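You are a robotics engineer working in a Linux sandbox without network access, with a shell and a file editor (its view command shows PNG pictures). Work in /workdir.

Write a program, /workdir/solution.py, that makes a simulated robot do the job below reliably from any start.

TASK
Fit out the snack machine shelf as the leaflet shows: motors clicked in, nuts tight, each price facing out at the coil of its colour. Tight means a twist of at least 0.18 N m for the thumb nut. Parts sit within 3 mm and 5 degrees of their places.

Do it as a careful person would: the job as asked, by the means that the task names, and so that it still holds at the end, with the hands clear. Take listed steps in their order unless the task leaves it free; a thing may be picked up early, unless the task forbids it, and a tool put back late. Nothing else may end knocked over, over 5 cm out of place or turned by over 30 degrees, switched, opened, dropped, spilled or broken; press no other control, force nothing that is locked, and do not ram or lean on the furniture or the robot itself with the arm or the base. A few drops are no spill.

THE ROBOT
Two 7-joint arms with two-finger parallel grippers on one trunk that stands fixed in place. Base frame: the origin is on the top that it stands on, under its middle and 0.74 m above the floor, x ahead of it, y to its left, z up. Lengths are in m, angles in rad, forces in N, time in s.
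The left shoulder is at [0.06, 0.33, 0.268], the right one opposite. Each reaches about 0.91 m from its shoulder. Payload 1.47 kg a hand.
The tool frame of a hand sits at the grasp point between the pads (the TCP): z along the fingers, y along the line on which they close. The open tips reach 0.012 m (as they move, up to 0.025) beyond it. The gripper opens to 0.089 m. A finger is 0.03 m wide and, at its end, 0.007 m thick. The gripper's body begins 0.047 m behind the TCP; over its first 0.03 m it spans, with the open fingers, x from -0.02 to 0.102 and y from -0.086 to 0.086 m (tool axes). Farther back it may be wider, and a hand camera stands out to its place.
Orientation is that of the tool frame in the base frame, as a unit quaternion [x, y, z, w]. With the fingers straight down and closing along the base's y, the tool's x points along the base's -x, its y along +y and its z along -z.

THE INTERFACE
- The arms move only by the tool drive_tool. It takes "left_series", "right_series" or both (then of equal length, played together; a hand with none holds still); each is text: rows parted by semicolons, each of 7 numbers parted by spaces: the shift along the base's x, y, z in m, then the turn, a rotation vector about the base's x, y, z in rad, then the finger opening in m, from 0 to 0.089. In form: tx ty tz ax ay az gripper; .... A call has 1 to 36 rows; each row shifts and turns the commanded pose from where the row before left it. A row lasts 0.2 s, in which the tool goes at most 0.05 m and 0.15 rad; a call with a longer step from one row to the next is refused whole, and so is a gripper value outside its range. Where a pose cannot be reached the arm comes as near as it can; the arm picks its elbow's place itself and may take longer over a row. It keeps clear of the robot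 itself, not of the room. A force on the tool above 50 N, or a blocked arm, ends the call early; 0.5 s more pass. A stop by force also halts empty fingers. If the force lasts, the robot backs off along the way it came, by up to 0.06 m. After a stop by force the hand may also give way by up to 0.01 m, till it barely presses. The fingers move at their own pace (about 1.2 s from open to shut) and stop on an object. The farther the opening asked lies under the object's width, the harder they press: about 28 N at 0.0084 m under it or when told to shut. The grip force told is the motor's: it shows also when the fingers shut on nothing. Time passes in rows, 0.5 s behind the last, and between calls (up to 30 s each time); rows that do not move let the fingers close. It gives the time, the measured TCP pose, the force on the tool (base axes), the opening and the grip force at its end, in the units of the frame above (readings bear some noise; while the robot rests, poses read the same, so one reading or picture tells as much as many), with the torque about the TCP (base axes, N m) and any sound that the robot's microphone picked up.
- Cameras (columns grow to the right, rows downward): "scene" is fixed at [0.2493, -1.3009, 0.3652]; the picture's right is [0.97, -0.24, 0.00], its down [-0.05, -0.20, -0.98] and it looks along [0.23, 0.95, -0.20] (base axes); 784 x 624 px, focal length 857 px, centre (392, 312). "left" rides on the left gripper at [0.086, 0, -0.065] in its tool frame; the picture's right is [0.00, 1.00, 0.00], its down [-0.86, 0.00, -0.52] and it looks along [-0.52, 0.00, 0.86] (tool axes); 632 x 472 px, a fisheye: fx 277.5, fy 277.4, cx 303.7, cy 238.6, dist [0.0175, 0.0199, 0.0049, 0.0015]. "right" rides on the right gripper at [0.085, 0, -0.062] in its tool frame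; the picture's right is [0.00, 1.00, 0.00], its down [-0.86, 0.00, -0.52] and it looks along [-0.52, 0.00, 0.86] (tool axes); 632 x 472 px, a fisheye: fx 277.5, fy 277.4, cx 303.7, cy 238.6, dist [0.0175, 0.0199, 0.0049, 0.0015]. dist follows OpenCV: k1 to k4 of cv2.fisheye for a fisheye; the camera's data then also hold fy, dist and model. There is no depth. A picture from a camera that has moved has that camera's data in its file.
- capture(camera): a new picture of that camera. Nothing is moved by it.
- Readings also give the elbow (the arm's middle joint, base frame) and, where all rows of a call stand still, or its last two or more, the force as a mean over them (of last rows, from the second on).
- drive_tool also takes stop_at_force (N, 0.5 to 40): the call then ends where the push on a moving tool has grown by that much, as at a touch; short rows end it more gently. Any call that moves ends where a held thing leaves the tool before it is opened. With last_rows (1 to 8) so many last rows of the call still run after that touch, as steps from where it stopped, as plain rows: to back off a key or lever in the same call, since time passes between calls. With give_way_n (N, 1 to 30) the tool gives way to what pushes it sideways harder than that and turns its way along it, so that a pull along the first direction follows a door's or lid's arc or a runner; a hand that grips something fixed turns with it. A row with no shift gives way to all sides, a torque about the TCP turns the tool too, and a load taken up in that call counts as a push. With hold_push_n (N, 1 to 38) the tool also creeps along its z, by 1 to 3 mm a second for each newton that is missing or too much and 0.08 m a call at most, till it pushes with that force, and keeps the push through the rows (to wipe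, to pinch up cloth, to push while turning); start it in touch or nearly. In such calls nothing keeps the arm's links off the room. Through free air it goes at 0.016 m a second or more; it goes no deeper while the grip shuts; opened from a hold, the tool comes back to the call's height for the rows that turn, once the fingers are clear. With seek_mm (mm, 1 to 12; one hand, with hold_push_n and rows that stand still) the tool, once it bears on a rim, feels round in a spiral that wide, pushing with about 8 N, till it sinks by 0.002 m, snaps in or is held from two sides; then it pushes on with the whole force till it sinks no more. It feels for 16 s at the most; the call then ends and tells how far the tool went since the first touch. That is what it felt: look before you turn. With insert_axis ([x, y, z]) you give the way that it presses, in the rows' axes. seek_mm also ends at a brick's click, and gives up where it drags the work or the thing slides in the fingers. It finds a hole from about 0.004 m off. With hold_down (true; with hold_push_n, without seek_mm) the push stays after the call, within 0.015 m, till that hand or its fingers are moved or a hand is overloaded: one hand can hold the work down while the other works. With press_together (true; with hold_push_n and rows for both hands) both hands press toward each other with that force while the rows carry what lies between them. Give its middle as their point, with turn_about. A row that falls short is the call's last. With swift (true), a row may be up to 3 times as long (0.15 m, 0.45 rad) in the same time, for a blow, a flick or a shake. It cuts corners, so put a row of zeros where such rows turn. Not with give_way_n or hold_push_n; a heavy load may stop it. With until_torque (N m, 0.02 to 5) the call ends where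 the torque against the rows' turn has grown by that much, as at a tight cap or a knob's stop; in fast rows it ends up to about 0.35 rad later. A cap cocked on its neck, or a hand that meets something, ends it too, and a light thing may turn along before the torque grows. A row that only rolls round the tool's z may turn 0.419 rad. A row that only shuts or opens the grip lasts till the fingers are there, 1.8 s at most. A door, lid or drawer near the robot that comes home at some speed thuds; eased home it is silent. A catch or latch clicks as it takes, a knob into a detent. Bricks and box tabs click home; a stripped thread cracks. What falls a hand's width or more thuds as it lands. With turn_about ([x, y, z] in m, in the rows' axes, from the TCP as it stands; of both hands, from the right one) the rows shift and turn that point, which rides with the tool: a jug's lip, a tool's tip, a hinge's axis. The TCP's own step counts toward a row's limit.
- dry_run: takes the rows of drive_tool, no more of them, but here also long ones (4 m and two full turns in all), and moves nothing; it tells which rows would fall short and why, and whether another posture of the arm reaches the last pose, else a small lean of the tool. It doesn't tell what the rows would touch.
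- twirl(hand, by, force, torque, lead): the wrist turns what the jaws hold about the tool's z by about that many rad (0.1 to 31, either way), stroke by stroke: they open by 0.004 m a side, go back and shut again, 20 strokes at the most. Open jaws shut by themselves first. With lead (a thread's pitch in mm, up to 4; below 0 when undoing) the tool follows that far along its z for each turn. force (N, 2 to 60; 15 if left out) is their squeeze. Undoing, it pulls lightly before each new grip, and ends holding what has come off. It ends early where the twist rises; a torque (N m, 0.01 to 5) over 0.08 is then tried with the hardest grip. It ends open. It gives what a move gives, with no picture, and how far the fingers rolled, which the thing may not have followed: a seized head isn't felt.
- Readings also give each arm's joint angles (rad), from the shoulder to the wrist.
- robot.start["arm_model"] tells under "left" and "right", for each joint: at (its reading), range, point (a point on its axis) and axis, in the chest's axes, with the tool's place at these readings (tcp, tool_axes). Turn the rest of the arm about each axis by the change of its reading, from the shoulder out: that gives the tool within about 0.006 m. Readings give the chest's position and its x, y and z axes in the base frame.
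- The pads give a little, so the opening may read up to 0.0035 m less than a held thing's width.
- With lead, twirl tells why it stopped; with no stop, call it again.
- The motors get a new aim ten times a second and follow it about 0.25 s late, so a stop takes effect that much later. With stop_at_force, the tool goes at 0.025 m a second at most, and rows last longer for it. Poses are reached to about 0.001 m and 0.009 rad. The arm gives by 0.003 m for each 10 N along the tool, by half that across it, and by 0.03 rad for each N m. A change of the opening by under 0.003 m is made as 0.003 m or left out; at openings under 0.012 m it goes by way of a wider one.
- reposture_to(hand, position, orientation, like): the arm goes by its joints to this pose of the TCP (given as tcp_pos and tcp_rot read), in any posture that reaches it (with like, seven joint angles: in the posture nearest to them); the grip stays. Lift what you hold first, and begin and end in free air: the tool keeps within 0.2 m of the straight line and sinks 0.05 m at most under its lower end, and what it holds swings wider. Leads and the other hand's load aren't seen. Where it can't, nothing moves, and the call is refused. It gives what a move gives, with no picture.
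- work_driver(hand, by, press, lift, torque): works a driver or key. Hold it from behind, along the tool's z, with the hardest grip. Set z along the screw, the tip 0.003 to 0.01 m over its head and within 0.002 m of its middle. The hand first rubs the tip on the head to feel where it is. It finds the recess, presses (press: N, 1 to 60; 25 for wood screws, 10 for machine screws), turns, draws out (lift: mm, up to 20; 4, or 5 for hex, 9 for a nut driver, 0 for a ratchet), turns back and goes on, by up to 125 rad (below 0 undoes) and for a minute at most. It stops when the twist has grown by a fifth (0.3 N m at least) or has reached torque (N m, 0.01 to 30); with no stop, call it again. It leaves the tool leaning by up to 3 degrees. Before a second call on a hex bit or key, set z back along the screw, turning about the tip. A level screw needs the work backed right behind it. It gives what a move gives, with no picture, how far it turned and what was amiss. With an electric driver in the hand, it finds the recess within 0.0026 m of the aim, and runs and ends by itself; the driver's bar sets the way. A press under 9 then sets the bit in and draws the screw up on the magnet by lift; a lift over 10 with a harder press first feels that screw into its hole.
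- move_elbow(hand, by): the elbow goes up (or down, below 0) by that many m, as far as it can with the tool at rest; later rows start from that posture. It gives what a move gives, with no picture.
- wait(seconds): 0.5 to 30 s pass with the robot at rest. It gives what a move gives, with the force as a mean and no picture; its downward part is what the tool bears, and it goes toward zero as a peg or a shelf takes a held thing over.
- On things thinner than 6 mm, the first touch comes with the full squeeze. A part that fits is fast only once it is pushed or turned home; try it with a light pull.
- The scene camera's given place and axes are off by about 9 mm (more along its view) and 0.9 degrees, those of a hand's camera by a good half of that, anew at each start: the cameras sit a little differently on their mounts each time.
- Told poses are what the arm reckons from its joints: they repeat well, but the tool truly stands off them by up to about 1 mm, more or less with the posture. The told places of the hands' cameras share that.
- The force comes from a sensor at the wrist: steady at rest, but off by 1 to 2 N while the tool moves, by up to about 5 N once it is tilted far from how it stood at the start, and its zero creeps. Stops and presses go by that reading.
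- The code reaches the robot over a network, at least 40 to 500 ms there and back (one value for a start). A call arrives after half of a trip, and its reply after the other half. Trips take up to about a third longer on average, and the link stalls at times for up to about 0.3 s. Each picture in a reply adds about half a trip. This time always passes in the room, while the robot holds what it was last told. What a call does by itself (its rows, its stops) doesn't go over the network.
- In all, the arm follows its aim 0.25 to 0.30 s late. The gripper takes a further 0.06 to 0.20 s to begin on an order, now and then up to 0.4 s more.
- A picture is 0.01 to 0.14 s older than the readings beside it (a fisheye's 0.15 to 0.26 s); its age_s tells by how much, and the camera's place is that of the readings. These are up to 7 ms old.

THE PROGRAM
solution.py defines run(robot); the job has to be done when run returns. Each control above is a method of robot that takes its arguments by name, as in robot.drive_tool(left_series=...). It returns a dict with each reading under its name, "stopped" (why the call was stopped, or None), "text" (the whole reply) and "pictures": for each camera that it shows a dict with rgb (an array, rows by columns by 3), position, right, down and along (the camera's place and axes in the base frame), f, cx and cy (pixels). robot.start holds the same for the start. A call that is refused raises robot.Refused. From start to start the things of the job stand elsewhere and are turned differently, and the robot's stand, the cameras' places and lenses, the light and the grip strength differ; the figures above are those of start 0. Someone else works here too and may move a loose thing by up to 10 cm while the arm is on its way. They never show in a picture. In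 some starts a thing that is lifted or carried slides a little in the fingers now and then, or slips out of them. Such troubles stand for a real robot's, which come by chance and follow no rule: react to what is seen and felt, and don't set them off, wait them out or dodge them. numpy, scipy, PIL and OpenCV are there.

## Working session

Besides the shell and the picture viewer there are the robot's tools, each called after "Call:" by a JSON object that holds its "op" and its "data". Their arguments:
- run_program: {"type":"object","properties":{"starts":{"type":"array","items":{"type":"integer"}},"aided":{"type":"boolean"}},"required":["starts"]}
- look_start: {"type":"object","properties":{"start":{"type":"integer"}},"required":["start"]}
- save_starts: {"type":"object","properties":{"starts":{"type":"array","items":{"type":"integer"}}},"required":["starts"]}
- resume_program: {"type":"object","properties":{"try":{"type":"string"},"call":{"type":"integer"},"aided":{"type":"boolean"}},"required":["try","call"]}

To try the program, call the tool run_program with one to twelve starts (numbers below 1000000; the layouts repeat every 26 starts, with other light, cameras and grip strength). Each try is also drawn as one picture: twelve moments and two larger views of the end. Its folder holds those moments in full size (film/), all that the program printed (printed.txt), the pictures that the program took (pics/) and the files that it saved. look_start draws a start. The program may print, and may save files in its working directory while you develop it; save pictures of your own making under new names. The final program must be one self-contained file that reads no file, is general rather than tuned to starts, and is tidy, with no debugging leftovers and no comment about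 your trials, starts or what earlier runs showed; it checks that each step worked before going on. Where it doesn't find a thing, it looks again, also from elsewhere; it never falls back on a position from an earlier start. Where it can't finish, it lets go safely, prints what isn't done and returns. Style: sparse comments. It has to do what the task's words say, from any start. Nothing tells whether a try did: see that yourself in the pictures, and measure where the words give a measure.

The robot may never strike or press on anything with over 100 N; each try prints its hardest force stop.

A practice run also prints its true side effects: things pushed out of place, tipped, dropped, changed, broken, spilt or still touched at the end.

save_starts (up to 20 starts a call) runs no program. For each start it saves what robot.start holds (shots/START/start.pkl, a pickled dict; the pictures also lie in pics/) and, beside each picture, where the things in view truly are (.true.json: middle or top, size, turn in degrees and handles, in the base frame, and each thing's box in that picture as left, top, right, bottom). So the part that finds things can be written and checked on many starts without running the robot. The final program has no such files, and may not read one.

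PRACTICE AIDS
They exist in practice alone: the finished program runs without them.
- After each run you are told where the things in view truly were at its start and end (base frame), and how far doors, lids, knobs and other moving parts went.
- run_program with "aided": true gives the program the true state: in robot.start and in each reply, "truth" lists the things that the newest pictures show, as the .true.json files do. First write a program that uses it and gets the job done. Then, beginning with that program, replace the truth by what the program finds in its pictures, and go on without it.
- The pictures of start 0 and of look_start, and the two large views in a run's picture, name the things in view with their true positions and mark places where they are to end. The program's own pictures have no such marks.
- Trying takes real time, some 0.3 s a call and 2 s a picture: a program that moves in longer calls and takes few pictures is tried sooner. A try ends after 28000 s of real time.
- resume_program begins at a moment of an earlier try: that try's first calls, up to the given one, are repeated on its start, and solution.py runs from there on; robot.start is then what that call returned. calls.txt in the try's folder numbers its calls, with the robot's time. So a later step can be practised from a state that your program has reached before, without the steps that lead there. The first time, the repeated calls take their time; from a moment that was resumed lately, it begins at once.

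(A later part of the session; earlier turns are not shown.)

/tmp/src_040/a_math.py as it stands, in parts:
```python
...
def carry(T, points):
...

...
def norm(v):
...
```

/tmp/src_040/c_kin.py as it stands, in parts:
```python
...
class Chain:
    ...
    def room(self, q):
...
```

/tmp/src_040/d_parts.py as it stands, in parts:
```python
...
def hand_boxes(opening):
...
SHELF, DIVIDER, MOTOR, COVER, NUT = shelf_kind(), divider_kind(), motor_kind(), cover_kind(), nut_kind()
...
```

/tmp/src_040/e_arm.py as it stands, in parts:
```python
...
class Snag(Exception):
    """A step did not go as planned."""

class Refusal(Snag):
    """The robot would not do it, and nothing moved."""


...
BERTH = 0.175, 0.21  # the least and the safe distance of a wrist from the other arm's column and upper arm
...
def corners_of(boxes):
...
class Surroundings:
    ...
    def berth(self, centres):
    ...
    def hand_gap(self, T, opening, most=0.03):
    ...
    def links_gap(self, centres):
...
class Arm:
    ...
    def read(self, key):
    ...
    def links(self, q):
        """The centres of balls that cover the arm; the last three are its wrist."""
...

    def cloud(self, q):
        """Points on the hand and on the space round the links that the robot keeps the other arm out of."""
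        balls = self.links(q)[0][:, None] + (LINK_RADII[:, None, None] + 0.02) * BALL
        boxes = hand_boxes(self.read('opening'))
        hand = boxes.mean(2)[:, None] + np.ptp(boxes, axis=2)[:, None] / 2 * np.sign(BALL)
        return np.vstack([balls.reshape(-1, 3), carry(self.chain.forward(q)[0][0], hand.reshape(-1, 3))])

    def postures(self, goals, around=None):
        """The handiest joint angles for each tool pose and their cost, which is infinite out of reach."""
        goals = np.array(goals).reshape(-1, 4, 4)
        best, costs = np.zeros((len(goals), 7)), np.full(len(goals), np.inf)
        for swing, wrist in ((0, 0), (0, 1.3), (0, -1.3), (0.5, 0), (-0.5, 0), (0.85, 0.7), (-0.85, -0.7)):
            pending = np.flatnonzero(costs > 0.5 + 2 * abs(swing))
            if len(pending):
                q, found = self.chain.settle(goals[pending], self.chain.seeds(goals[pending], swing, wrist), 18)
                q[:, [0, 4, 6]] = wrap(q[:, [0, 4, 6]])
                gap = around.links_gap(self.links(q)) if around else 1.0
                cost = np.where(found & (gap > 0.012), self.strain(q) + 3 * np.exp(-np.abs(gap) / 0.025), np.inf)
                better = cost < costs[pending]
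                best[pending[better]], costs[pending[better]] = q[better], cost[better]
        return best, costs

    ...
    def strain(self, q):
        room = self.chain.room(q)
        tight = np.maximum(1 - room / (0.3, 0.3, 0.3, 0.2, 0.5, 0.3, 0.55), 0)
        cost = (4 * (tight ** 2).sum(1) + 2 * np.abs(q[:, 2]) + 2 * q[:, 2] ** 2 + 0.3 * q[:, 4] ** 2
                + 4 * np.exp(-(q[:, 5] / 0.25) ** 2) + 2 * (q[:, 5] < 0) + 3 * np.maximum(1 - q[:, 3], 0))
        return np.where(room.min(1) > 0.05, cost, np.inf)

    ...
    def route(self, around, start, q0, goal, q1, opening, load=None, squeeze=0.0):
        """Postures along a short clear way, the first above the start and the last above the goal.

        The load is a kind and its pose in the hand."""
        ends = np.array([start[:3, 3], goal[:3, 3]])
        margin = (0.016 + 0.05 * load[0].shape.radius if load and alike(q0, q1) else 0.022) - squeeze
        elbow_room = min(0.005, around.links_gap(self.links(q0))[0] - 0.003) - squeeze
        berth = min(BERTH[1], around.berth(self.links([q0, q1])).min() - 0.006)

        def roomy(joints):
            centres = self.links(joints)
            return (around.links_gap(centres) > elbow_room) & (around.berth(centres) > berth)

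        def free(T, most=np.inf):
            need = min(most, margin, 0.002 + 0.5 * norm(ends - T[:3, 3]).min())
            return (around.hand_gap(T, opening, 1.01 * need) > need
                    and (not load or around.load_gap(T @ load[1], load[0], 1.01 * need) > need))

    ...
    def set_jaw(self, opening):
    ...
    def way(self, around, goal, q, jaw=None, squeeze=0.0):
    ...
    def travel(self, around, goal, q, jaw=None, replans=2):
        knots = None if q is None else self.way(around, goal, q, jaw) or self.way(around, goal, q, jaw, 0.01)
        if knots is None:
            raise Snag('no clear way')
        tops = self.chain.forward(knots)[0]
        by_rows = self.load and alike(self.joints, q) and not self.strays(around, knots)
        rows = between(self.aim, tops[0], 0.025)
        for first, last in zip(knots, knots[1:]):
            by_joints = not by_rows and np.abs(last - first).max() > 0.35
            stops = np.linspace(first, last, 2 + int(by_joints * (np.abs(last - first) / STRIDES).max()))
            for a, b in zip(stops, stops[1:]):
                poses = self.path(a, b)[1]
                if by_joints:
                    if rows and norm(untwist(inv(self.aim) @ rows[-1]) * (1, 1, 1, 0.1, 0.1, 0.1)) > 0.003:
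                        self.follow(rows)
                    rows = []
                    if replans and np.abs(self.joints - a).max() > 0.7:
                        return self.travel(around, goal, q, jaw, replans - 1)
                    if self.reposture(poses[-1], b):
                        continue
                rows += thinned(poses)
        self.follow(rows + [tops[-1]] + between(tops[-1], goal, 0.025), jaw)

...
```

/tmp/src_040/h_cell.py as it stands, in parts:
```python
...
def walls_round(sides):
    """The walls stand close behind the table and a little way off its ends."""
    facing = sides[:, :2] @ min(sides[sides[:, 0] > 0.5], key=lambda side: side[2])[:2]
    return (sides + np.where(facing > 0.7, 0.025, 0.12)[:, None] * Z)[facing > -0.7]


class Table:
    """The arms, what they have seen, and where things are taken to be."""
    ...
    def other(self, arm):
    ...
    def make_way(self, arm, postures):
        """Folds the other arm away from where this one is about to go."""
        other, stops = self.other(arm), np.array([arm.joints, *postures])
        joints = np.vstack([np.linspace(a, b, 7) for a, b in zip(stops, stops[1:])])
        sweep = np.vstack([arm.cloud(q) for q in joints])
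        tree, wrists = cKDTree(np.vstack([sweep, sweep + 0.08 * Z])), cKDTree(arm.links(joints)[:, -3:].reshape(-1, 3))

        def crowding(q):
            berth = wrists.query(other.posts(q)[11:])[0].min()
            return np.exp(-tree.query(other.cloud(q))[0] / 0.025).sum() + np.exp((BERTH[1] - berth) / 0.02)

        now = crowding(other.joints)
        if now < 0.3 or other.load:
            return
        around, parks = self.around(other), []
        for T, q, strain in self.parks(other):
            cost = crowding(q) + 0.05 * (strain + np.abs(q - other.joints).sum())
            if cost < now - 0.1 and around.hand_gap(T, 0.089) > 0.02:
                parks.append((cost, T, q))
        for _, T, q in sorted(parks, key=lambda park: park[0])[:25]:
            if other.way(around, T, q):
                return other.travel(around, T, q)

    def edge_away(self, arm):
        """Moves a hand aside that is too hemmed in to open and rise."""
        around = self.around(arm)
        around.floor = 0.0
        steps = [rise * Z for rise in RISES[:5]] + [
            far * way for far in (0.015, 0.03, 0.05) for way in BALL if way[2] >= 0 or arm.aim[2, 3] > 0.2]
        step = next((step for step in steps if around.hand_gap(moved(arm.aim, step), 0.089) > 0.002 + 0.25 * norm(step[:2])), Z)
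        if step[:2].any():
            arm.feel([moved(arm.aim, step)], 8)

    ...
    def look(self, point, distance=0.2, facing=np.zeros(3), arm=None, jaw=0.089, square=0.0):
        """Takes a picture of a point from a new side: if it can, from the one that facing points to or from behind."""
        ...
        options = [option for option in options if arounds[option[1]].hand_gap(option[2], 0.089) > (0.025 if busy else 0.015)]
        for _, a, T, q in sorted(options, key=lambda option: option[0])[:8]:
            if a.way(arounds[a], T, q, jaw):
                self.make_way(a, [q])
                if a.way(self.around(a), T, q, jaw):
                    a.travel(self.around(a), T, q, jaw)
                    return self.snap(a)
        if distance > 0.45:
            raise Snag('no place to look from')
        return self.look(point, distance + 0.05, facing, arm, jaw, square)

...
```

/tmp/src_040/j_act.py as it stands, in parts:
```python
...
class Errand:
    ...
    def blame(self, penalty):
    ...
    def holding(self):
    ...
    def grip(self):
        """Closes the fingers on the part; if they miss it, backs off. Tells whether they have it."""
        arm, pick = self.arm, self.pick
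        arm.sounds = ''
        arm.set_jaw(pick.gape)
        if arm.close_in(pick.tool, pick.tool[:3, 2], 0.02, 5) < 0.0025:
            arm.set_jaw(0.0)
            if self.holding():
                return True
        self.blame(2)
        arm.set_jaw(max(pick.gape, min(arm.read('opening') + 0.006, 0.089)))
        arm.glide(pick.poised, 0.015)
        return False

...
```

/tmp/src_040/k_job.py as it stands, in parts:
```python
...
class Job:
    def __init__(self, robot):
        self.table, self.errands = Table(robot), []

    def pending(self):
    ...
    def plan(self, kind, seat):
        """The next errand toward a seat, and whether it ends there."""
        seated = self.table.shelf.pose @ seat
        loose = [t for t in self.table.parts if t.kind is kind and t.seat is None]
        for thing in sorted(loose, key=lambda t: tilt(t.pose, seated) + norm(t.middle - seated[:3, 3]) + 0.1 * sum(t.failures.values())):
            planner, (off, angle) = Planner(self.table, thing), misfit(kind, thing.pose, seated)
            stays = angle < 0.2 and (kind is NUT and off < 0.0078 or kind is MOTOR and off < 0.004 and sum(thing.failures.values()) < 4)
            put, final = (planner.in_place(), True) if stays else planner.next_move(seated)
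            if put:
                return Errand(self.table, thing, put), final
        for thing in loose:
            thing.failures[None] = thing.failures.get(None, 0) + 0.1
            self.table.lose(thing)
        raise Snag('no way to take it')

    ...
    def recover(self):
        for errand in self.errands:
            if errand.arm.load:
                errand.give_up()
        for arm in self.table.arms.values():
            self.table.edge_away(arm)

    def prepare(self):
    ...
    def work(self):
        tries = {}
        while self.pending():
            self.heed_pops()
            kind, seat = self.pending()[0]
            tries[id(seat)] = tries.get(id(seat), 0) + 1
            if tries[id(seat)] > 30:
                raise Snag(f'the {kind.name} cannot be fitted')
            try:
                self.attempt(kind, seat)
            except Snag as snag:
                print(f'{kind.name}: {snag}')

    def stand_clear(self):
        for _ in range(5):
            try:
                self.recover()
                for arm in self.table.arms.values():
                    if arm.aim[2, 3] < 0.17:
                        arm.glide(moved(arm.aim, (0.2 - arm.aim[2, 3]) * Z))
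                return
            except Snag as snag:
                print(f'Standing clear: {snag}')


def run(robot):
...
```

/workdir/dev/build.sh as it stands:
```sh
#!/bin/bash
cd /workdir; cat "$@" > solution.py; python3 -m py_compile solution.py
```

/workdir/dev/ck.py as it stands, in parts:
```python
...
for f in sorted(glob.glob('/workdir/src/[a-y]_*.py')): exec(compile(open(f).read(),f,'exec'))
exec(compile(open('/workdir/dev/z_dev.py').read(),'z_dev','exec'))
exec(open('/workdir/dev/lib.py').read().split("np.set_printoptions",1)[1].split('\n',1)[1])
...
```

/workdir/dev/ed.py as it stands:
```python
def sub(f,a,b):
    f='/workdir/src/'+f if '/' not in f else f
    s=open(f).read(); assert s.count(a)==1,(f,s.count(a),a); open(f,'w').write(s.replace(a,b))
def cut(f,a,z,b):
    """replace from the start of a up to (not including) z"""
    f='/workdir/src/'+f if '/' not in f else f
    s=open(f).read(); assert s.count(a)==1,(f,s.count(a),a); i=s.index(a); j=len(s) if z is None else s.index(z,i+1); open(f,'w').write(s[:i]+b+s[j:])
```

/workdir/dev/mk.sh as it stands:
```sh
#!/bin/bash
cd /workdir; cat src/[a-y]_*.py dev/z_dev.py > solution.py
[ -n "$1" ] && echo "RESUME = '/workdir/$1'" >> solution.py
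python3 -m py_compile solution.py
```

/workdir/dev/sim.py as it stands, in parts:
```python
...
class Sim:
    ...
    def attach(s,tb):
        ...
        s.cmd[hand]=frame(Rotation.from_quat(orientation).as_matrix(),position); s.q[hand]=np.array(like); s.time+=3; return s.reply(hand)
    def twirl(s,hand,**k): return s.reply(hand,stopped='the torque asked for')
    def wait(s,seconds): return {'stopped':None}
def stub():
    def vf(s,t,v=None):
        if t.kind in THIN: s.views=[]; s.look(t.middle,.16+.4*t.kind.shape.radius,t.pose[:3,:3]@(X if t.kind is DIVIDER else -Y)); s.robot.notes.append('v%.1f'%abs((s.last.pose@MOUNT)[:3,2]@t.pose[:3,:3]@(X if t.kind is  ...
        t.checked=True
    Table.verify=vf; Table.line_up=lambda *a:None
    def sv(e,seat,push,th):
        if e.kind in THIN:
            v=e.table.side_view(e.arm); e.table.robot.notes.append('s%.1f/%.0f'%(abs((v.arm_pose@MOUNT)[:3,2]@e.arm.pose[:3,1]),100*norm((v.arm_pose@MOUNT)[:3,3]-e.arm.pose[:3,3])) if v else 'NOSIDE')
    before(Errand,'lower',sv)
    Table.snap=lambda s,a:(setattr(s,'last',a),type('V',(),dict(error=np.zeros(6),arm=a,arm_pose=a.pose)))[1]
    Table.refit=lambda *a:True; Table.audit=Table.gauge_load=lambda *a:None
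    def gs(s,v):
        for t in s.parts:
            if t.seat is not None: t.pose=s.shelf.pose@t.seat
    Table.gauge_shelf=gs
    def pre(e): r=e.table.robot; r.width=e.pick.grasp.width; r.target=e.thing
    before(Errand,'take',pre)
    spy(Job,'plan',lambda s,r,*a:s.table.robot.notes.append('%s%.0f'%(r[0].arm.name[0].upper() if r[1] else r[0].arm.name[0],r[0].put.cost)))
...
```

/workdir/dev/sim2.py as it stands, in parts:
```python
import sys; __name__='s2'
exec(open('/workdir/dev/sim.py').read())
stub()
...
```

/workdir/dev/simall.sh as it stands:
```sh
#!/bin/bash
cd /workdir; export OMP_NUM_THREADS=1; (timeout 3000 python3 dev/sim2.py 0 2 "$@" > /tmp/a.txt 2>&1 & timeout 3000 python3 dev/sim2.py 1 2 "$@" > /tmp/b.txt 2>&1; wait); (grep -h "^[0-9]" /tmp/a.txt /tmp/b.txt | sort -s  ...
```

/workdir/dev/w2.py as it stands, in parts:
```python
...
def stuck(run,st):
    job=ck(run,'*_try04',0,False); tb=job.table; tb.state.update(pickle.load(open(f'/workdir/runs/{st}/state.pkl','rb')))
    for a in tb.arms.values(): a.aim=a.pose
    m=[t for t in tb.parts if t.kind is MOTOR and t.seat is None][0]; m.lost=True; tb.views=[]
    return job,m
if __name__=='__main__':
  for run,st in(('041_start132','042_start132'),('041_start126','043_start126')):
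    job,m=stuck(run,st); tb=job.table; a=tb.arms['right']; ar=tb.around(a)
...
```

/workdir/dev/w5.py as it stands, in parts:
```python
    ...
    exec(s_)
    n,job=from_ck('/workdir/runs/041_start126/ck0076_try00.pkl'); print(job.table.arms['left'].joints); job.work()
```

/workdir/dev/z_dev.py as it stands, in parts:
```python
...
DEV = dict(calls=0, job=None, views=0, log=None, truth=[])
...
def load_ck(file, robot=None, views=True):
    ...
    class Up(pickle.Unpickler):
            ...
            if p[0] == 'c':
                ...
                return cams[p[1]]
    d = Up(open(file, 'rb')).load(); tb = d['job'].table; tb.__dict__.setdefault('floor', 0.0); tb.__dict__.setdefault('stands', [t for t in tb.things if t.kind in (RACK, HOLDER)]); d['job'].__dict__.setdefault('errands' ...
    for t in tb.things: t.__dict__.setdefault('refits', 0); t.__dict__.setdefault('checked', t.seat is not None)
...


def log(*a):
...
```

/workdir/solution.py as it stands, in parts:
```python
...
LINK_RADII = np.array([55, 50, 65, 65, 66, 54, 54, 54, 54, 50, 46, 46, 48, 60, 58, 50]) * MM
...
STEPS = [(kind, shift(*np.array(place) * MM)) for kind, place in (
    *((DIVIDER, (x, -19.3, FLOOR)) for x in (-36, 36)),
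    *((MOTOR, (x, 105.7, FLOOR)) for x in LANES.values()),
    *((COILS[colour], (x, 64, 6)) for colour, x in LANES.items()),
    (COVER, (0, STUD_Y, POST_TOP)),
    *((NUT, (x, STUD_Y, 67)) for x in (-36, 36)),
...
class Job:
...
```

```bash
cd /workdir; sed -i "s/def twirl(s,hand,\*\*k): return/def twirl(s,hand,**k): s.op[hand]=.036; return/; s/before(Errand,'take',pre)/before(Errand,'grip',pre)/" dev/sim.py
rm -rf /tmp/old; mkdir -p /tmp/old; cp -r src dev /tmp/old/
python3 - <<'E'
exec(open('/workdir/dev/ed.py').read())
sub('e_arm.py','''class Refusal(Snag):''','''class Impasse(Snag):
    """No plan was found from where the arms are."""


class Refusal(Snag):''')
sub('e_arm.py','''RISES = ''','''LEEWAY = np.array([0.09, 0.09, 0.09, 0.05, 0.09, 0.09, 0.09])  # kept from the ends of the joints' ranges
OUTREACH = 0.1  # with its wrist nearer to the column's axis, an arm may swing its elbow anywhere
RISES = ''')
sub('e_arm.py','''np.where(room.min(1) > 0.05, cost, np.inf)''','''np.where((room > LEEWAY).all(1), cost, np.inf)''')
sub('e_arm.py','''    def cloud(self, q):''','''    def outreach(self, centres):
        return norm(centres[:, -3, :2] - self.chain.shoulder[:2])

    def cloud(self, q):''')
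sub('e_arm.py','''                gap = around.links_gap(self.links(q)) if around else 1.0
''','''                centres = self.links(q)
                gap = around.links_gap(centres) if around else 1.0
                found &= self.outreach(centres) > OUTREACH
''')
sub('e_arm.py','''        berth = min(BERTH[1], around.berth(self.links([q0, q1])).min() - 0.006)
''','''        berth = min(BERTH[1], around.berth(self.links([q0, q1])).min() - 0.006)
        outreach = min(OUTREACH, self.outreach(self.links([q0, q1])).min() - 0.006)
''')
sub('e_arm.py','''(around.berth(centres) > berth)
''','''(around.berth(centres) > berth) & (self.outreach(centres) > outreach)
''')
sub('e_arm.py',"raise Snag('no clear way')","raise Impasse('no clear way')")
sub('h_cell.py',"raise Snag('no place to look from')","raise Impasse('no place to look from')")
sub('k_job.py',"raise Snag('no way to take it')","raise Impasse('no way to take it')")
sub('h_cell.py','''    """The walls stand close behind the table and a little way off its ends."""''','''    """The walls stand right behind the table and a little way off its ends; these bounds leave some room before them."""''')
sub('h_cell.py','np.where(facing > 0.7, 0.025, 0.12)','np.where(facing > 0.7, -0.012, 0.12)')
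cut('h_cell.py','''        if now < 0.3 or other.load:''','''    def edge_away''','''        if now > 0.3 and not other.load:
            self.park(other, self.around(other), crowding, now - 0.1)

    def park(self, arm, around, crowding=lambda q: 0, most=np.inf, squeeze=0.0):
        parks = [(crowding(q) + 0.05 * (strain + np.abs(q - arm.joints).sum()), T, q) for T, q, strain in self.parks(arm)]
        parks = [(cost, T, q) for cost, T, q in parks if cost < most and around.hand_gap(T, 0.089) > 0.02]
        for _, T, q in sorted(parks, key=lambda park: park[0])[:25]:
            if arm.way(around, T, q, None, squeeze):
                return arm.travel(around, T, q)

    def unfold(self, arm):
        """Parks an arm that may be too cornered to rise straight up, going no lower than it is."""
        around = self.around(arm)
        around.floor = np.clip(carry(arm.aim, corners_of(hand_boxes(arm.read('opening'))))[:, 2].min() - 0.018, 0, around.floor)
        self.park(arm, around, squeeze=0.01)

''')
sub('j_act.py','''        arm.sounds = ''
        arm.set_jaw(pick.gape)
''','''        arm.sounds = ''
        self.blame(2)
        arm.set_jaw(pick.gape)
''')
sub('j_act.py','''            if self.holding():
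                return True
        self.blame(2)
''','''            if self.holding():
                self.blame(-2)
                return True
''')
sub('k_job.py','''        self.table, self.errands = Table(robot), []
''','''        self.table, self.errands, self.cornered = Table(robot), [], False
''')
sub('k_job.py','''        for arm in self.table.arms.values():
            self.table.edge_away(arm)
''','''        cornered, self.cornered = self.cornered, False
        for arm in self.table.arms.values():
            self.table.edge_away(arm)
            if cornered:
                self.table.unfold(arm)
''')
sub('k_job.py','''                print(f'{kind.name}: {snag}')
''','''                print(f'{kind.name}: {snag}')
                self.cornered = isinstance(snag, Impasse)
''')
sub('k_job.py','''                print(f'Standing clear: {snag}')
''','''                print(f'Standing clear: {snag}')
                self.cornered = True
''')
sub('/workdir/dev/z_dev.py',"d['job'].__dict__.setdefault('errands', [])","d['job'].__dict__.setdefault('errands', []); d['job'].__dict__.setdefault('cornered', False); tb.walls = walls_round(tb.sides) if len(tb.sides) else tb.walls")
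E
cat > dev/w7.py <<'E'
import sys; __name__='w7'
exec(open('/workdir/dev/sim.py').read()); stub(); np.set_printoptions(precision=3)
_rp=Sim.reposture_to
def rp(s,hand,position,orientation,like): print('  repos',hand,np.round(position,3),np.round(like,2)); return _rp(s,hand,position,orientation,like)
Sim.reposture_to=rp
for run,st in(('041_start132','042_start132'),('041_start126','043_start126')):
    r=Sim(None); job=load_ck(sorted(glob.glob(f'/workdir/runs/{run}/ck*_try04.pkl'))[0],r,False)['job']; tb=job.table
    tb.state.update(pickle.load(open(f'/workdir/runs/{st}/state.pkl','rb'))); tb.views=[]
    for a in tb.arms.values(): a.aim=a.pose
    r.attach(tb); m=[t for t in tb.parts if t.kind is MOTOR and t.seat is None][0]; m.lost=True
    t0=time.time()
    try: tb.look(m.middle,.22); print('looked')
    except Snag as e: print(repr(e))
    job.cornered=True; job.recover(); print(r.notes,[a.aim[:3,3] for a in tb.arms.values()]); tb.look(m.middle,.22); print('looked',time.time()-t0)
E
python3 dev/w7.py
```

```text
Impasse('no place to look from')
  repos right [ 0.324 -0.205  0.175] [ 1.09 -0.15 -0.46  2.34 -0.28  1.44  2.15]
  repos right [ 0.424 -0.12   0.36 ] [ 0.52 -0.19  0.    1.87  0.    1.47  1.3 ]
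[] [array([0.48, 0.33, 0.36]), array([ 0.424, -0.12 ,  0.36 ])]
  repos right [ 0.385 -0.368  0.253] [-0.12 -0.35  0.    2.3   0.    1.37  0.66]
  repos right [ 0.214 -0.474  0.15 ] [-0.76 -0.51  0.    2.72  0.01  1.28  0.02]
looked 3.6407949924468994
Impasse('no place to look from')
  repos right [ 0.378 -0.518  0.223] [-0.26 -0.66  0.    2.88 -1.34  0.7   1.97]
  repos right [ 0.333 -0.524  0.28 ] [-0.26 -0.71  0.    2.63 -0.67  1.11  1.64]
  repos right [ 0.311 -0.397  0.33 ] [-0.26 -0.75  0.    2.38 -0.    1.52  1.3 ]
[] [array([0.369, 0.247, 0.44 ]), array([ 0.311, -0.397,  0.33 ])]
  repos right [ 0.385 -0.443  0.227] [-0.36 -0.4   0.    2.43  0.04  1.15  0.8 ]
looked 2.8284740447998047
```

```bash
cd /workdir; (time dev/simall.sh) > /tmp/sim_after.txt 2>&1
```

```text
Still running in the background as job /tmp/bash_jobs.1000/95b6eac4dcd0 (pid 15648).
```

```bash
cd /workdir; grep -v WALL /tmp/sim_after.txt | sed -E 's/,s[0-9.]+\/[0-9]+//g; s/,v[0-9.]+//g' | cut -c1-260; grep WALL /tmp/sim_after.txt | awk '{printf "%s:%s/%s ",$1,$3,$5}'
```

```text
1 68s div:L2 div:L2 mot:r8,R4 mot:r11,R4 mot:r2 coi:L2 coi:L2 coi:R6 cov:R3 nut:R3 nut:R7 tag:R2 tag:R3 tag:R3
4 67s div:L4 div:L5 mot:r8,R4 mot:r2 mot:r9,R5 coi:R2 coi:L3 coi:R6 cov:R3 nut:R2 nut:R2 tag:R3 tag:R2 tag:R2
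7 62s div:L4 div:L4 mot:R4 mot:r9,R4 mot:r3 coi:L2 coi:L4 coi:R6 cov:R3 nut:R2 nut:R2 tag:R3 tag:R3 tag:R2
8 44s div:R2 div:R2 mot:R4 mot:r10,R4 mot:r9,R4 coi:R2 coi:R2 coi:R6 cov:R3 nut:R4 nut:R3 tag:R3 tag:R4 tag:R3
10 51s div:R2 div:R2 mot:r16,R8 mot:r3 mot:r15,R5 coi:R2 coi:R3 coi:R6 cov:R3 nut:R9 nut:R3 tag:R2 tag:R2 tag:R2
12 65s div:L5 div:L5 mot:l3 mot:l3 mot:r9,R5 coi:L2 coi:L4 coi:R6 cov:R3 nut:R2 nut:R2 tag:R4 tag:R3,repos(r h20 l142 m2) tag:R3
26 48s div:L6 div:L8 mot:R4 mot:r8,R4 mot:r10,R5 coi:R2 coi:R2 coi:R6 cov:R4 nut:R2 nut:R2 tag:R2 tag:R2 tag:R1
28 56s div:L2 div:L2 mot:R4 mot:r9,R4 mot:r3 coi:R2 coi:L2 coi:R6 cov:R3 nut:R2 nut:R2 tag:R2 tag:R2 tag:R3
32 64s div:L7 div:L9 mot:r12,R4 mot:r8,R4 mot:r9,R4 coi:R2 coi:R3 coi:R6 cov:R3 nut:R2 nut:R6 tag:R2,[no place to look from],NOSIDE tag:R2 tag:R3
35 58s div:R2 div:R2 mot:r8,R4 mot:r9,R4 mot:r10,R4 coi:R1 coi:R2 coi:R6 cov:R3 nut:R2 nut:R2 tag:R2 tag:R3 tag:R2
36 49s div:R2 div:R2 mot:r16,R8 mot:r3 mot:r15,R5 coi:R2 coi:R3 coi:R6 cov:R3 nut:R9 nut:R3 tag:R2 tag:R2 tag:R2
39 58s div:L5 div:L4 mot:l3 mot:l3 mot:r2 coi:L2 coi:L4 coi:R6 cov:R3 nut:R3 nut:R2 tag:R2 tag:R2 tag:R2
40 53s div:L6 div:L9 mot:r8,R4 mot:r9,R5 mot:r9,R5 coi:R2 coi:R2 coi:R6 cov:R3 nut:R2 nut:R2 tag:R2 tag:R2 tag:R2
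41 42s div:R2 div:R2 mot:R4 mot:r9,R4 mot:r10,R4 coi:R1 coi:R2 coi:R6 cov:R3 nut:R3 nut:R2 tag:R2 tag:R3 tag:R2
42 53s div:L6 div:L8 mot:r2 mot:r8,R4 mot:r9,R4 coi:R2 coi:R3 coi:R6 cov:R3 nut:R3 nut:R2 tag:R2 tag:R2 tag:R2
52 50s div:L6 div:L8 mot:R4 mot:r8,R4 mot:r10,R4 coi:R2 coi:L2 coi:R6 cov:R4 nut:R2 nut:R2 tag:R2 tag:R2 tag:R1
54 57s div:L2 div:L2 mot:R4 mot:r10,R4 mot:r3 coi:R2 coi:L2 coi:R6 cov:R3 nut:R2 nut:R2 tag:R2 tag:R2 tag:R3
58 66s div:L7 div:L9 mot:r12,R4 mot:r8,R4 mot:r9,R4 coi:R2 coi:R3 coi:R6 cov:R3 nut:R2 nut:R6 tag:R2,[no place to look from],NOSIDE tag:R2 tag:R3
63 49s div:L5 div:L7 mot:r10,R4 mot:r9,R4 mot:r9,R5 coi:R2 coi:R2 coi:R6 cov:R3 nut:R2 nut:R2 tag:R2 tag:R2 tag:R2
65 60s div:L5 div:L4 mot:l3 mot:r13,R4 mot:r2 coi:L2 coi:L4 coi:R6 cov:R3 nut:R3 nut:R2 tag:R2 tag:R2 tag:R2
66 58s div:L6 div:L8 mot:r8,R4 mot:r9,R4 mot:r9,R5 coi:R2 coi:R2 coi:R6 cov:R3 nut:R2 nut:R2 tag:R2 tag:R2 tag:R2
68 56s div:L6 div:L8 mot:r2 mot:r8,R4 mot:r9,R4 coi:R2 coi:R3 coi:R6 cov:R3 nut:R3 nut:R2 tag:R2 tag:R2 tag:R2
69 73s div:L7 div:L9 mot:R4 mot:r13,R4 mot:r11,R5 coi:R2 coi:R3 coi:R6 cov:R4 nut:R2 nut:r29,r10,R2 tag:R2 tag:R2 tag:R2
70 59s div:L5 div:L3 mot:R4 mot:r9,R4 mot:r2 coi:L2 coi:L4 coi:R6 cov:R3 nut:R2 nut:R2 tag:R2 tag:R2 tag:R2
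71 56s div:L6 div:L6 mot:R4 mot:r9,R4 mot:l14,R4 coi:R1 coi:R3 coi:R6 cov:R3 nut:R2 nut:R2 tag:R2 tag:R2 tag:R2
72 47s div:L2 div:L2 mot:L7 mot:r3 mot:r10,R5 coi:L3 coi:L2 coi:R6 cov:R3 nut:R2 nut:R2 tag:R2 tag:R5 tag:R2
73 60s div:L3 div:L5 mot:r10,R4 mot:r2 mot:r10,R5 coi:R2 coi:R3 coi:R6 cov:R4 nut:R2 nut:R2 tag:R2 tag:R2 tag:R2
74 53s div:L7 div:L13 mot:R4 mot:r13,R4 mot:r13,R4 coi:R2 coi:R3 coi:R6 cov:R3 nut:R2 nut:R2 tag:R2 tag:R2 tag:R2
75 54s div:L6 div:L4 mot:R4 mot:r10,R4 mot:r13,R4 coi:L2 coi:L3 coi:R6 cov:R3 nut:R2 nut:R2 tag:R2 tag:R2 tag:R2
76 50s div:R2 div:R2 mot:r3 mot:r3 mot:r15,r9,R4 coi:R1 coi:R2 coi:R6 cov:R3 nut:r8,R2 nut:R2 tag:R3 tag:R7 tag:R5
77 40s div:L8 div:L8 mot:R4 mot:r11,R4 mot:r8,R4 coi:R2 coi:R2 coi:R6 cov:R3 nut:R2 nut:R2 tag:R2 tag:R2 tag:R2
106 54s div:L2 div:L2 mot:R4 mot:r9,R4 mot:r3 coi:R2 coi:L2 coi:R6 cov:R3 nut:R2 nut:R2 tag:R2 tag:R2 tag:R3
109 47s div:L6 div:L8 mot:R4 mot:r2 mot:r9,R4 coi:R2 coi:R2 coi:R6 cov:R3 nut:R2 nut:R2 tag:R2 tag:R2 tag:R1
126 48s div:L7 div:L13 mot:R4 mot:r13,R4 mot:r14,R4 coi:R2 coi:R3 coi:R6 cov:R3 nut:R2 nut:R2 tag:R2 tag:R2 tag:R2
128 53s div:R2 div:R2 mot:r3 mot:r3 mot:r15,r9,R4 coi:R1 coi:R2 coi:R6 cov:R3 nut:r8,R2 nut:R2 tag:R3 tag:R7 tag:R5
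132 53s div:L2 div:L2 mot:R4 mot:r10,R4 mot:r3 coi:R2 coi:L2 coi:R6 cov:R3 nut:R2 nut:R2 tag:R2 tag:R2 tag:R3

real	17m3.956s
user	32m41.279s
sys	0m0.316s
1:87/115 4:54/115 7:39/105 8:95/124 10:74/124 12:33/77 26:46/124 28:107/134 32:38/124 35:106/124 36:69/124 39:35/76 40:39/124 41:111/124 42:40/124 52:39/141 54:110/133 58:37/124 63:39/124 65:35/77 66:38/124 68:37/124 69:41/124 70:30/103 71:39/124 72:167/123 73:38/100 74:38/124 75:71/124 76:99/124 77:30/124 106:114/133 109:43/124 126:38/124 128:106/124 132:115/133 
```

```bash
cd /workdir; python3 - <<'E'
exec(open('/workdir/dev/ed.py').read())
sub('/workdir/dev/z_dev.py',"""            if h:
""","""            if h and DEV['job']:
                tb = DEV['job'].table; arm = tb.arms[h]; q = np.array(r[h + '_joint angles']); c = arm.links(q)[0]
                if name == 'reposture_to' and np.abs(q - a['like']).max() > 0.15:
                    log('  DEVIATE', h, np.round(a['like'], 2), np.round(q - a['like'], 2), 'elbow %.0f' % (1000 * norm(c[4] - arm.links(np.array(a['like']))[0, 4])))
                if len(tb.walls) and ((tb.walls[:, 2] - c[:, :2] @ tb.walls[:, :2].T).min(-1) - LINK_RADII).min() < 0:
                    log('  NEARWALL', h, np.round(((tb.walls[:, 2] - c[:, :2] @ tb.walls[:, :2].T) - LINK_RADII[:, None]).min(0) * 1000), q)
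            if h:
""")
E
cat > dev/w8.py <<'E'

_w = Job.work
def _work(s):
    tb = s.table; tb.views = []
    for a in tb.arms.values(): a.aim, a.jaw = a.pose, min(float(a.read('opening')), 0.089)
    [t for t in tb.parts if t.kind is MOTOR and t.seat is None][0].lost = True
    del STEPS[5:]; _w(s)
Job.work = _work
E
dev/mk.sh runs/041_start132/ck0214_try04.pkl; cat dev/w8.py >> solution.py
```

```text
(no output)
```

Call:
{"op": "resume_program", "data": {"try": "040_start132", "call": 237, "aided": true}}

```text
start 132: the program ran to its end; ended at 582 s after 65 calls; force stops 0; side effects: none; picture: runs/048_start132/film.png
truly, at the start (base frame, m): snack machine shelf middle [0.388, -0.215, 0.039], turned -96.0 degrees; lane divider middle [0.491, 0.297, 0.036], turned -104.0 degrees; lane divider middle [0.48, 0.254, 0.036], turned -104.0 degrees; red snack coil middle [0.402, 0.06, 0.028], turned -88.0 degrees; red price tag middle [0.385, -0.521, 0.021], turned -113.0 degrees; yellow snack coil middle [0.455, 0.153, 0.028], turned -81.0 degrees; yellow price tag middle [0.283, -0.479, 0.021], turned -113.0 degrees; green snack coil middle [0.329, -0.03, 0.028], turned -94.0 degrees; green price tag middle [0.334, -0.5, 0.021], turned -113.0 degrees; motor cover middle [0.492, -0.574, 0.011], turned 110.0 degrees; coil motor middle [0.181, -0.442, 0.02], turned 167.0 degrees; coil motor middle [0.302, -0.4, 0.029], turned -76.0 degrees; coil motor middle [0.534, -0.401, 0.02], turned -68.0 degrees; thumb nut middle [0.277, -0.653, 0.008], turned -128.0 degrees; thumb nut middle [0.322, -0.597, 0.008], turned 56.0 degrees; leaflet middle [0.654, -0.137, 0.133], turned -94.0 degrees
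truly, at the end (base frame, m): snack machine shelf middle [0.388, -0.215, 0.039], turned -96.0 degrees; lane divider middle [0.366, -0.249, 0.034], turned -96.0 degrees; lane divider middle [0.374, -0.178, 0.034], turned -96.0 degrees; red snack coil middle [0.402, 0.06, 0.028], turned -88.0 degrees; red price tag middle [0.385, -0.521, 0.021], turned -113.0 degrees; yellow snack coil middle [0.455, 0.153, 0.028], turned -81.0 degrees; yellow price tag middle [0.283, -0.479, 0.021], turned -113.0 degrees; green snack coil middle [0.329, -0.03, 0.028], turned -94.0 degrees; green price tag middle [0.334, -0.5, 0.021], turned -113.0 degrees; motor cover middle [0.492, -0.574, 0.011], turned 110.0 degrees; coil motor middle [0.479, -0.297, 0.035], turned -96.0 degrees; coil motor middle [0.494, -0.154, 0.035], turned -96.0 degrees; coil motor middle [0.486, -0.226, 0.035], turned -96.0 degrees; thumb nut middle [0.277, -0.653, 0.008], turned -128.0 degrees; thumb nut middle [0.322, -0.597, 0.008], turned 56.0 degrees; leaflet middle [0.654, -0.137, 0.133], turned -94.0 degrees
motor: no place to look from
All parts are fitted.
```

```bash
cd /workdir; dev/mk.sh runs/041_start126/ck0306_try04.pkl; cat dev/w8.py >> solution.py
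```

```text
(no output)
```

Call:
{"op": "resume_program", "data": {"try": "040_start126", "call": 301, "aided": true}}

```text
start 126: the program ran to its end; ended at 766 s after 78 calls; force stops 0; side effects: pressed on wall corridor with the arm or base; picture: runs/049_start126/film.png
truly, at the start (base frame, m): snack machine shelf middle [0.409, -0.159, 0.039], turned -48.0 degrees; lane divider middle [0.117, 0.217, 0.036], turned -42.0 degrees; lane divider middle [0.15, 0.187, 0.036], turned -42.0 degrees; red snack coil middle [0.212, 0.002, 0.028], turned -44.0 degrees; red price tag middle [0.564, -0.437, 0.021], turned -53.0 degrees; yellow snack coil middle [0.214, 0.135, 0.028], turned -52.0 degrees; yellow price tag middle [0.477, -0.504, 0.021], turned -53.0 degrees; green snack coil middle [0.278, -0.052, 0.028], turned -49.0 degrees; green price tag middle [0.521, -0.471, 0.021], turned -53.0 degrees; motor cover middle [0.779, -0.208, 0.011], turned 140.0 degrees; coil motor middle [0.384, -0.44, 0.02], turned -127.0 degrees; coil motor middle [0.467, -0.37, 0.029], turned -13.0 degrees; coil motor middle [0.579, -0.239, 0.02], turned -82.0 degrees; thumb nut middle [0.731, -0.518, 0.008], turned -48.0 degrees; thumb nut middle [0.616, -0.33, 0.008], turned -154.0 degrees; leaflet middle [0.554, 0.045, 0.133], turned -45.0 degrees
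truly, at the end (base frame, m): snack machine shelf middle [0.409, -0.158, 0.039], turned -48.0 degrees; lane divider middle [0.419, -0.198, 0.034], turned -48.0 degrees; lane divider middle [0.371, -0.145, 0.034], turned -48.0 degrees; red snack coil middle [0.212, 0.002, 0.028], turned -44.0 degrees; red price tag middle [0.564, -0.437, 0.021], turned -53.0 degrees; yellow snack coil middle [0.214, 0.135, 0.028], turned -52.0 degrees; yellow price tag middle [0.477, -0.504, 0.021], turned -53.0 degrees; green snack coil middle [0.278, -0.052, 0.028], turned -49.0 degrees; green price tag middle [0.521, -0.471, 0.021], turned -53.0 degrees; motor cover middle [0.779, -0.208, 0.011], turned 140.0 degrees; coil motor middle [0.531, -0.146, 0.035], turned -48.0 degrees; coil motor middle [0.434, -0.039, 0.035], turned -48.0 degrees; coil motor middle [0.482, -0.092, 0.035], turned -48.0 degrees; thumb nut middle [0.731, -0.518, 0.008], turned -48.0 degrees; thumb nut middle [0.616, -0.33, 0.008], turned -154.0 degrees; leaflet middle [0.554, 0.045, 0.133], turned -45.0 degrees
motor: no place to look from
All parts are fitted.
```

```bash
cd /workdir; dev/mk.sh runs/041_start126/ck0076_try00.pkl; echo 'del STEPS[3:]' >> solution.py
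```

```text
(no output)
```

Call:
{"op": "resume_program", "data": {"try": "041_start126", "call": 76, "aided": true}}

```text
start 126: the program ran to its end; ended at 372 s after 124 calls; force stops 0; side effects: none; picture: runs/050_start126/film.png
truly, at the start (base frame, m): snack machine shelf middle [0.409, -0.159, 0.039], turned -48.0 degrees; lane divider middle [0.117, 0.217, 0.036], turned -42.0 degrees; lane divider middle [0.15, 0.187, 0.036], turned -42.0 degrees; red snack coil middle [0.212, 0.002, 0.028], turned -44.0 degrees; red price tag middle [0.564, -0.437, 0.021], turned -53.0 degrees; yellow snack coil middle [0.214, 0.135, 0.028], turned -52.0 degrees; yellow price tag middle [0.477, -0.504, 0.021], turned -53.0 degrees; green snack coil middle [0.278, -0.052, 0.028], turned -49.0 degrees; green price tag middle [0.521, -0.471, 0.021], turned -53.0 degrees; motor cover middle [0.779, -0.208, 0.011], turned 140.0 degrees; coil motor middle [0.384, -0.44, 0.02], turned -127.0 degrees; coil motor middle [0.467, -0.37, 0.029], turned -13.0 degrees; coil motor middle [0.579, -0.239, 0.02], turned -82.0 degrees; thumb nut middle [0.731, -0.518, 0.008], turned -48.0 degrees; thumb nut middle [0.616, -0.33, 0.008], turned -154.0 degrees; leaflet middle [0.554, 0.045, 0.133], turned -45.0 degrees
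truly, at the end (base frame, m): snack machine shelf middle [0.409, -0.158, 0.039], turned -48.0 degrees; lane divider middle [0.419, -0.198, 0.034], turned -48.0 degrees; lane divider middle [0.371, -0.144, 0.034], turned -48.0 degrees; red snack coil middle [0.212, 0.002, 0.028], turned -44.0 degrees; red price tag middle [0.564, -0.437, 0.021], turned -53.0 degrees; yellow snack coil middle [0.214, 0.135, 0.028], turned -52.0 degrees; yellow price tag middle [0.477, -0.504, 0.021], turned -53.0 degrees; green snack coil middle [0.278, -0.052, 0.028], turned -49.0 degrees; green price tag middle [0.521, -0.471, 0.021], turned -53.0 degrees; motor cover middle [0.779, -0.208, 0.011], turned 140.0 degrees; coil motor middle [0.384, -0.44, 0.02], turned -127.0 degrees; coil motor middle [0.434, -0.039, 0.035], turned -48.0 degrees; coil motor middle [0.579, -0.239, 0.02], turned -82.0 degrees; thumb nut middle [0.731, -0.518, 0.008], turned -48.0 degrees; thumb nut middle [0.616, -0.33, 0.008], turned -154.0 degrees; leaflet middle [0.554, 0.045, 0.133], turned -45.0 degrees
All parts are fitted.
```

```bash
cd /workdir; dev/build.sh src/[a-y]_*.py; for r in runs/04[89]_* runs/050_*; do echo == $r; grep -E "PLAN|SNAG|DEVIATE|NEARWALL|END" $r/log.txt | cut -c1-200; done
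```

```text
== runs/048_start132
214 t465 c3 SNAG in look no place to look from
228 t488 c9 PLAN motor rest pick right g34 c0.6 gape64 back85 put right g34 c2.6 gape64 back85 lift24 ONWARD left g170 c4.7 gape44 back85 [435.0, -108.2, 242.9] r[21.6, -89.8, -154.4]
279 t582 c12 END done 5 MB 150
== runs/049_start126
307 t616 c3 SNAG in look no place to look from
322 t642 c12 PLAN motor rest pick right g92 c4.4 gape64 back85 put right g92 c10.5 gape64 back85 lift24 
323 t642 c12   DEVIATE right [ 0.25 -0.02 -0.05  2.73  0.68 -0.01 -0.78] [-0.16  0.    0.16 -0.    0.    0.    0.  ] elbow 1
324 t652 c12   DEVIATE right [ 0.66  0.02  0.    2.98  1.44 -0.76 -0.2 ] [-0.33 -0.    0.33 -0.    0.01 -0.   -0.01] elbow 2
361 t720 c14 PLAN motor final pick right g0 c1.4 gape44 back85 put right g0 c3.6 gape44 back85 lift52 
384 t766 c16 END done 5 MB 151
== runs/050_start126
76 t144 c2 PLAN divider final pick left g34 c4.2 gape24 back85 put left g34 c6.5 gape24 back85 lift52 
114 t213 c6   DEVIATE right [ 0.57  0.02  0.01  2.35 -0.11  1.18 -0.1 ] [-0.25  0.    0.25 -0.   -0.    0.    0.  ] elbow 2
118 t220 c8 PLAN divider final pick left g19 c7.6 gape24 back45 put left g19 c12.6 gape24 back85 lift52 
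155 t287 c13   DEVIATE right [ 0.09 -0.04  0.04  1.83 -0.23  1.59 -0.37] [ 0.26 -0.   -0.25  0.   -0.01  0.    0.01] elbow 2
178 t328 c16 PLAN motor final pick right g1 c1.4 gape44 back85 put right g1 c4.1 gape44 back85 lift52 
200 t372 c18 END done 3 MB 176
```

```bash
cd /workdir; sed -n '/ATTEMPT 8 cover/,/ATTEMPT 11/p' runs/041_start126/log.txt | grep -E "ATTEMPT|PLAN|SNAG|twirl|lower|inspect|gauge_shelf|LOSE|refit" | cut -c1-260; echo; grep twirl runs/041_start132/log.txt | cut -c1-260
```

```text
418 t845 c89 ATTEMPT 8 cover
418 t845 c90 PLAN cover final pick right g3 c1.2 gape28 back85 put right g3 c3.5 gape28 back85 lift32 
423 t853 c90 refit True cover [-0.0, -0.0, 0.1] [ 0.2 -0.1 -0. ] ERR [-1.0, -0.0, -1.0] yaw-0 tilt 0/0
431 t875 c92 gauge_shelf 0.73 [-0.1, -0.2, -0.0] r[-0.0, 0.0, 0.0] view [ 0. -0. -0.]
434 t882 c92 lower short 0.4 off [0.7 0.4 0.4]
439 t888 c92 gauge_shelf 0.49 [-0.1, -2.4, -0.0] r[-0.0, 0.0, -0.0] view [-0. -0.  0.]
439 t888 c92 inspect cover m1136 l-1 e0.76 c0.53 x645  ERR [-1.0, 0.0, 0.0] yaw-180 tilt 2/0 off [0.5 3.3 1.2] [-1.2, -1.6, 0.2]
444 t897 c93 inspect cover m1787 l-1 e0.70 c0.44 x1259  ERR [-1.0, 0.0, -0.0] yaw-180 tilt 0/0 off [0.4 3.1 0.5] [-0.3, -0.2, 0.0]
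449 t907 c94 inspect cover m2778 l-1 e0.68 c0.47 x1895  ERR [-0.0, 0.0, 0.0] yaw-180 tilt 2/0 off [0.8 3.4 1.1] [-2.0, -0.1, -0.1]
449 t907 c94 SNAG in verify it is not in its seat
449 t907 c94 ATTEMPT 8 cover
449 t907 c95 PLAN cover final pick left g4 c1.0 gape28 back85 put left g4 c1.6 gape28 back85 lift32 
459 t927 c96 refit True cover [0.0, -0.1, 0.1] [-0.3  0.8 -0.1] ERR [-0.0, 1.0, -0.0] yaw-180 tilt 2/0
467 t943 c97 gauge_shelf 0.67 [-0.9, 2.2, -0.0] r[-0.0, 0.0, -0.1] view [ 0.  -0.  -0.1]
470 t950 c97 lower short 0.2 off [1.  0.1 0.2]
475 t957 c97 gauge_shelf 0.54 [-0.2, 0.0, -0.0] r[-0.0, -0.0, -0.0] view [ 0.  -0.  -0.1]
475 t957 c97 inspect cover m1202 l-1 e0.82 c0.57 x623  ERR [-0.0, 1.0, -1.0] yaw180 tilt 0/0 off [1.1 0.4 0.4] [-0.3, -0.1, -0.1]
475 t957 c97 ATTEMPT 9 thumb nut
475 t957 c98 PLAN thumb nut final pick right g14 c0.2 gape44 back85 put right g14 c1.5 gape44 back85 lift28 
483 t974 c98 refit True thumb nut [0.0, -0.0, -2.0] [ 2.9 -0.1  0. ] ERR [-0.0, -0.0, 0.0] yaw158 tilt 0/0
491 t992 c99 gauge_shelf 0.63 [1.2, 0.6, -0.0] r[0.0, -0.0, 0.2] view [ 0. -0. -0.]
494 t998 c99 lower short 2.5 off [0.  0.1 2.5]
496 t1008 c99   . twirl r 1r  [460.3, -64.0, 100.2] F [0.6, -0.5, -0.7] op 38.0   hardest press of base, trunk or arm so far: 70 N|stops so far: 8|fingers rolled: 9.006|strokes: 4
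498 t1039 c99   . twirl r 1r  [460.2, -63.5, 105.2] F [0.9, -0.5, -0.5] op 87.2   hardest press of base, trunk or arm so far: 70 N|stops so far: 8|fingers rolled: 9.006|strokes: 5
498 t1090 c99 LOSE shelf
498 t1090 c99 SNAG in tighten the nut does not get tight
498 t1090 c99 ATTEMPT 9 thumb nut
499 t1092 c99 LOSE thumb nut
511 t1111 c101 gauge_shelf 0.55 [0.6, -0.1, -0.0] r[-0.0, 0.0, -0.1] view [-0. -0. -0.]
511 t1111 c102 PLAN thumb nut final pick left g43 c0.1 gape44 back85 put left g43 c0.1 gape44 back85 lift0 
519 t1128 c104 refit True thumb nut [-0.0, 0.0, 0.0] [0.1 0.1 0. ] ERR [-0.0, -0.0, 0.0] yaw57 tilt 0/0
526 t1142 c104   . twirl l 1r  [460.6, -63.5, 101.6] F [-0.4, 0.3, -0.1] op 38.4   hardest press of base, trunk or arm so far: 70 N|stops so far: 8|fingers rolled: 9.006|strokes: 4
528 t1173 c104   . twirl l 1r  [460.1, -62.8, 101.5] F [-0.3, 0.0, 0.2] op 38.0   hardest press of base, trunk or arm so far: 70 N|stops so far: 8|fingers rolled: 9.006|strokes: 4
530 t1214 c104   . twirl l 1r  [460.3, -63.3, 102.4] F [-0.2, -0.1, -0.1] op 38.4  the twist at the wrist rose to the torque asked for hardest press of base, trunk or arm so far: 70 N|stops so far: 8|fingers rolled: 1.518|strokes: 3|stopped: the twist at the w
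533 t1244 c104 ATTEMPT 10 thumb nut
533 t1244 c104 PLAN thumb nut final pick right g29 c0.5 gape44 back85 put right g29 c2.3 gape44 back85 lift28 
541 t1258 c105 refit True thumb nut [0.0, 0.0, 0.0] [ 0.1 -0.2 -0. ] ERR [0.0, 0.0, -0.0] yaw47 tilt 0/0
549 t1276 c106 gauge_shelf 0.67 [-0.8, 0.1, 0.0] r[-0.0, 0.0, -0.0] view [0. 0. 0.]
552 t1283 c106 lower short 0.3 off [0.2 0.  0.3]
553 t1283 c106   . twirl r 1r  [508.2, -116.4, 101.4] F [1.0, -0.5, -0.7] op 37.2   hardest press of base, trunk or arm so far: 70 N|stops so far: 8|fingers rolled: 9.006|strokes: 5
555 t1323 c106   . twirl r 1r  [508.8, -116.9, 101.5] F [0.9, -0.3, -0.1] op 37.2   hardest press of base, trunk or arm so far: 70 N|stops so far: 8|fingers rolled: 9.006|strokes: 5
557 t1365 c106   . twirl r 1r  [508.6, -116.5, 101.5] F [1.0, -0.5, 0.0] op 37.2   hardest press of base, trunk or arm so far: 70 N|stops so far: 8|fingers rolled: 9.006|strokes: 5
559 t1406 c106   . twirl r 1r  [508.8, -116.4, 100.5] F [3.3, -1.5, -0.6] op 37.2   hardest press of base, trunk or arm so far: 70 N|stops so far: 8|fingers rolled: 9.006|strokes: 4
561 t1438 c106   . twirl r 1r  [508.3, -115.8, 101.7] F [1.2, -0.8, -0.3] op 36.4  the twist at the wrist rose to the torque asked for hardest press of base, trunk or arm so far: 70 N|stops so far: 8|fingers rolled: 1.466|strokes: 3|stopped: the twist at the w
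566 t1469 c107 gauge_shelf 0.62 [0.2, 0.3, -0.0] r[0.0, 0.0, -0.0] view [-0. -0. -0.]
566 t1469 c107 inspect thumb nut m207 l-1 e0.63 c0.82 x101  ERR [0.0, 0.0, -0.0] yaw29 tilt 0/0 off [-0.2 -0.  -0. ] [-0.0, 0.0, -0.0]
566 t1469 c107 ATTEMPT 11 red price tag

378 t741 c84   . twirl r 1r  [493.4, -190.0, 101.0] F [0.3, 0.4, -0.1] op 37.2   head pan, tilt: [-0.258, 0.998]|fingers rolled: 9.006|strokes: 4
380 t780 c84   . twirl r 1r  [493.0, -190.0, 100.6] F [0.7, 0.3, 0.2] op 37.2   head pan, tilt: [-0.258, 0.998]|fingers rolled: 9.006|strokes: 4
382 t821 c84   . twirl r 1r  [493.3, -190.3, 101.1] F [0.8, 0.1, 0.3] op 37.2   head pan, tilt: [-0.258, 0.998]|fingers rolled: 9.006|strokes: 5
384 t862 c84   . twirl r 1r  [493.8, -190.0, 100.7] F [0.5, 0.1, 0.4] op 37.2   head pan, tilt: [-0.258, 0.998]|fingers rolled: 9.006|strokes: 5
386 t903 c84   . twirl r 1r  [493.5, -190.4, 102.4] F [0.7, 0.1, 0.0] op 36.5  the twist at the wrist rose to the torque asked for head pan, tilt: [-0.258, 0.998]|fingers rolled: 1.99|strokes: 3|stopped: the twist at the wrist rose to the torque asked for
408 t958 c86   . twirl r 1r  [485.1, -262.4, 101.2] F [0.5, 0.1, 0.4] op 36.5   head pan, tilt: [-0.258, 0.998]|fingers rolled: 9.006|strokes: 4
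410 t998 c86   . twirl r 1r  [485.3, -261.8, 101.3] F [0.8, 0.2, 0.5] op 37.2   head pan, tilt: [-0.258, 0.998]|fingers rolled: 9.006|strokes: 4
412 t1039 c86   . twirl r 1r  [485.3, -262.0, 101.3] F [0.6, -1.3, 1.3] op 37.2   head pan, tilt: [-0.258, 0.998]|fingers rolled: 9.006|strokes: 5
414 t1080 c86   . twirl r 1r  [485.3, -262.3, 100.7] F [0.6, -2.1, -0.1] op 37.2   head pan, tilt: [-0.258, 0.998]|fingers rolled: 9.006|strokes: 5
416 t1121 c86   . twirl r 1r  [485.8, -262.1, 102.3] F [0.6, 0.1, 0.1] op 36.5  the twist at the wrist rose to the torque asked for head pan, tilt: [-0.258, 0.998]|fingers rolled: 1.99|strokes: 3|stopped: the twist at the wrist rose to the torque asked for
```

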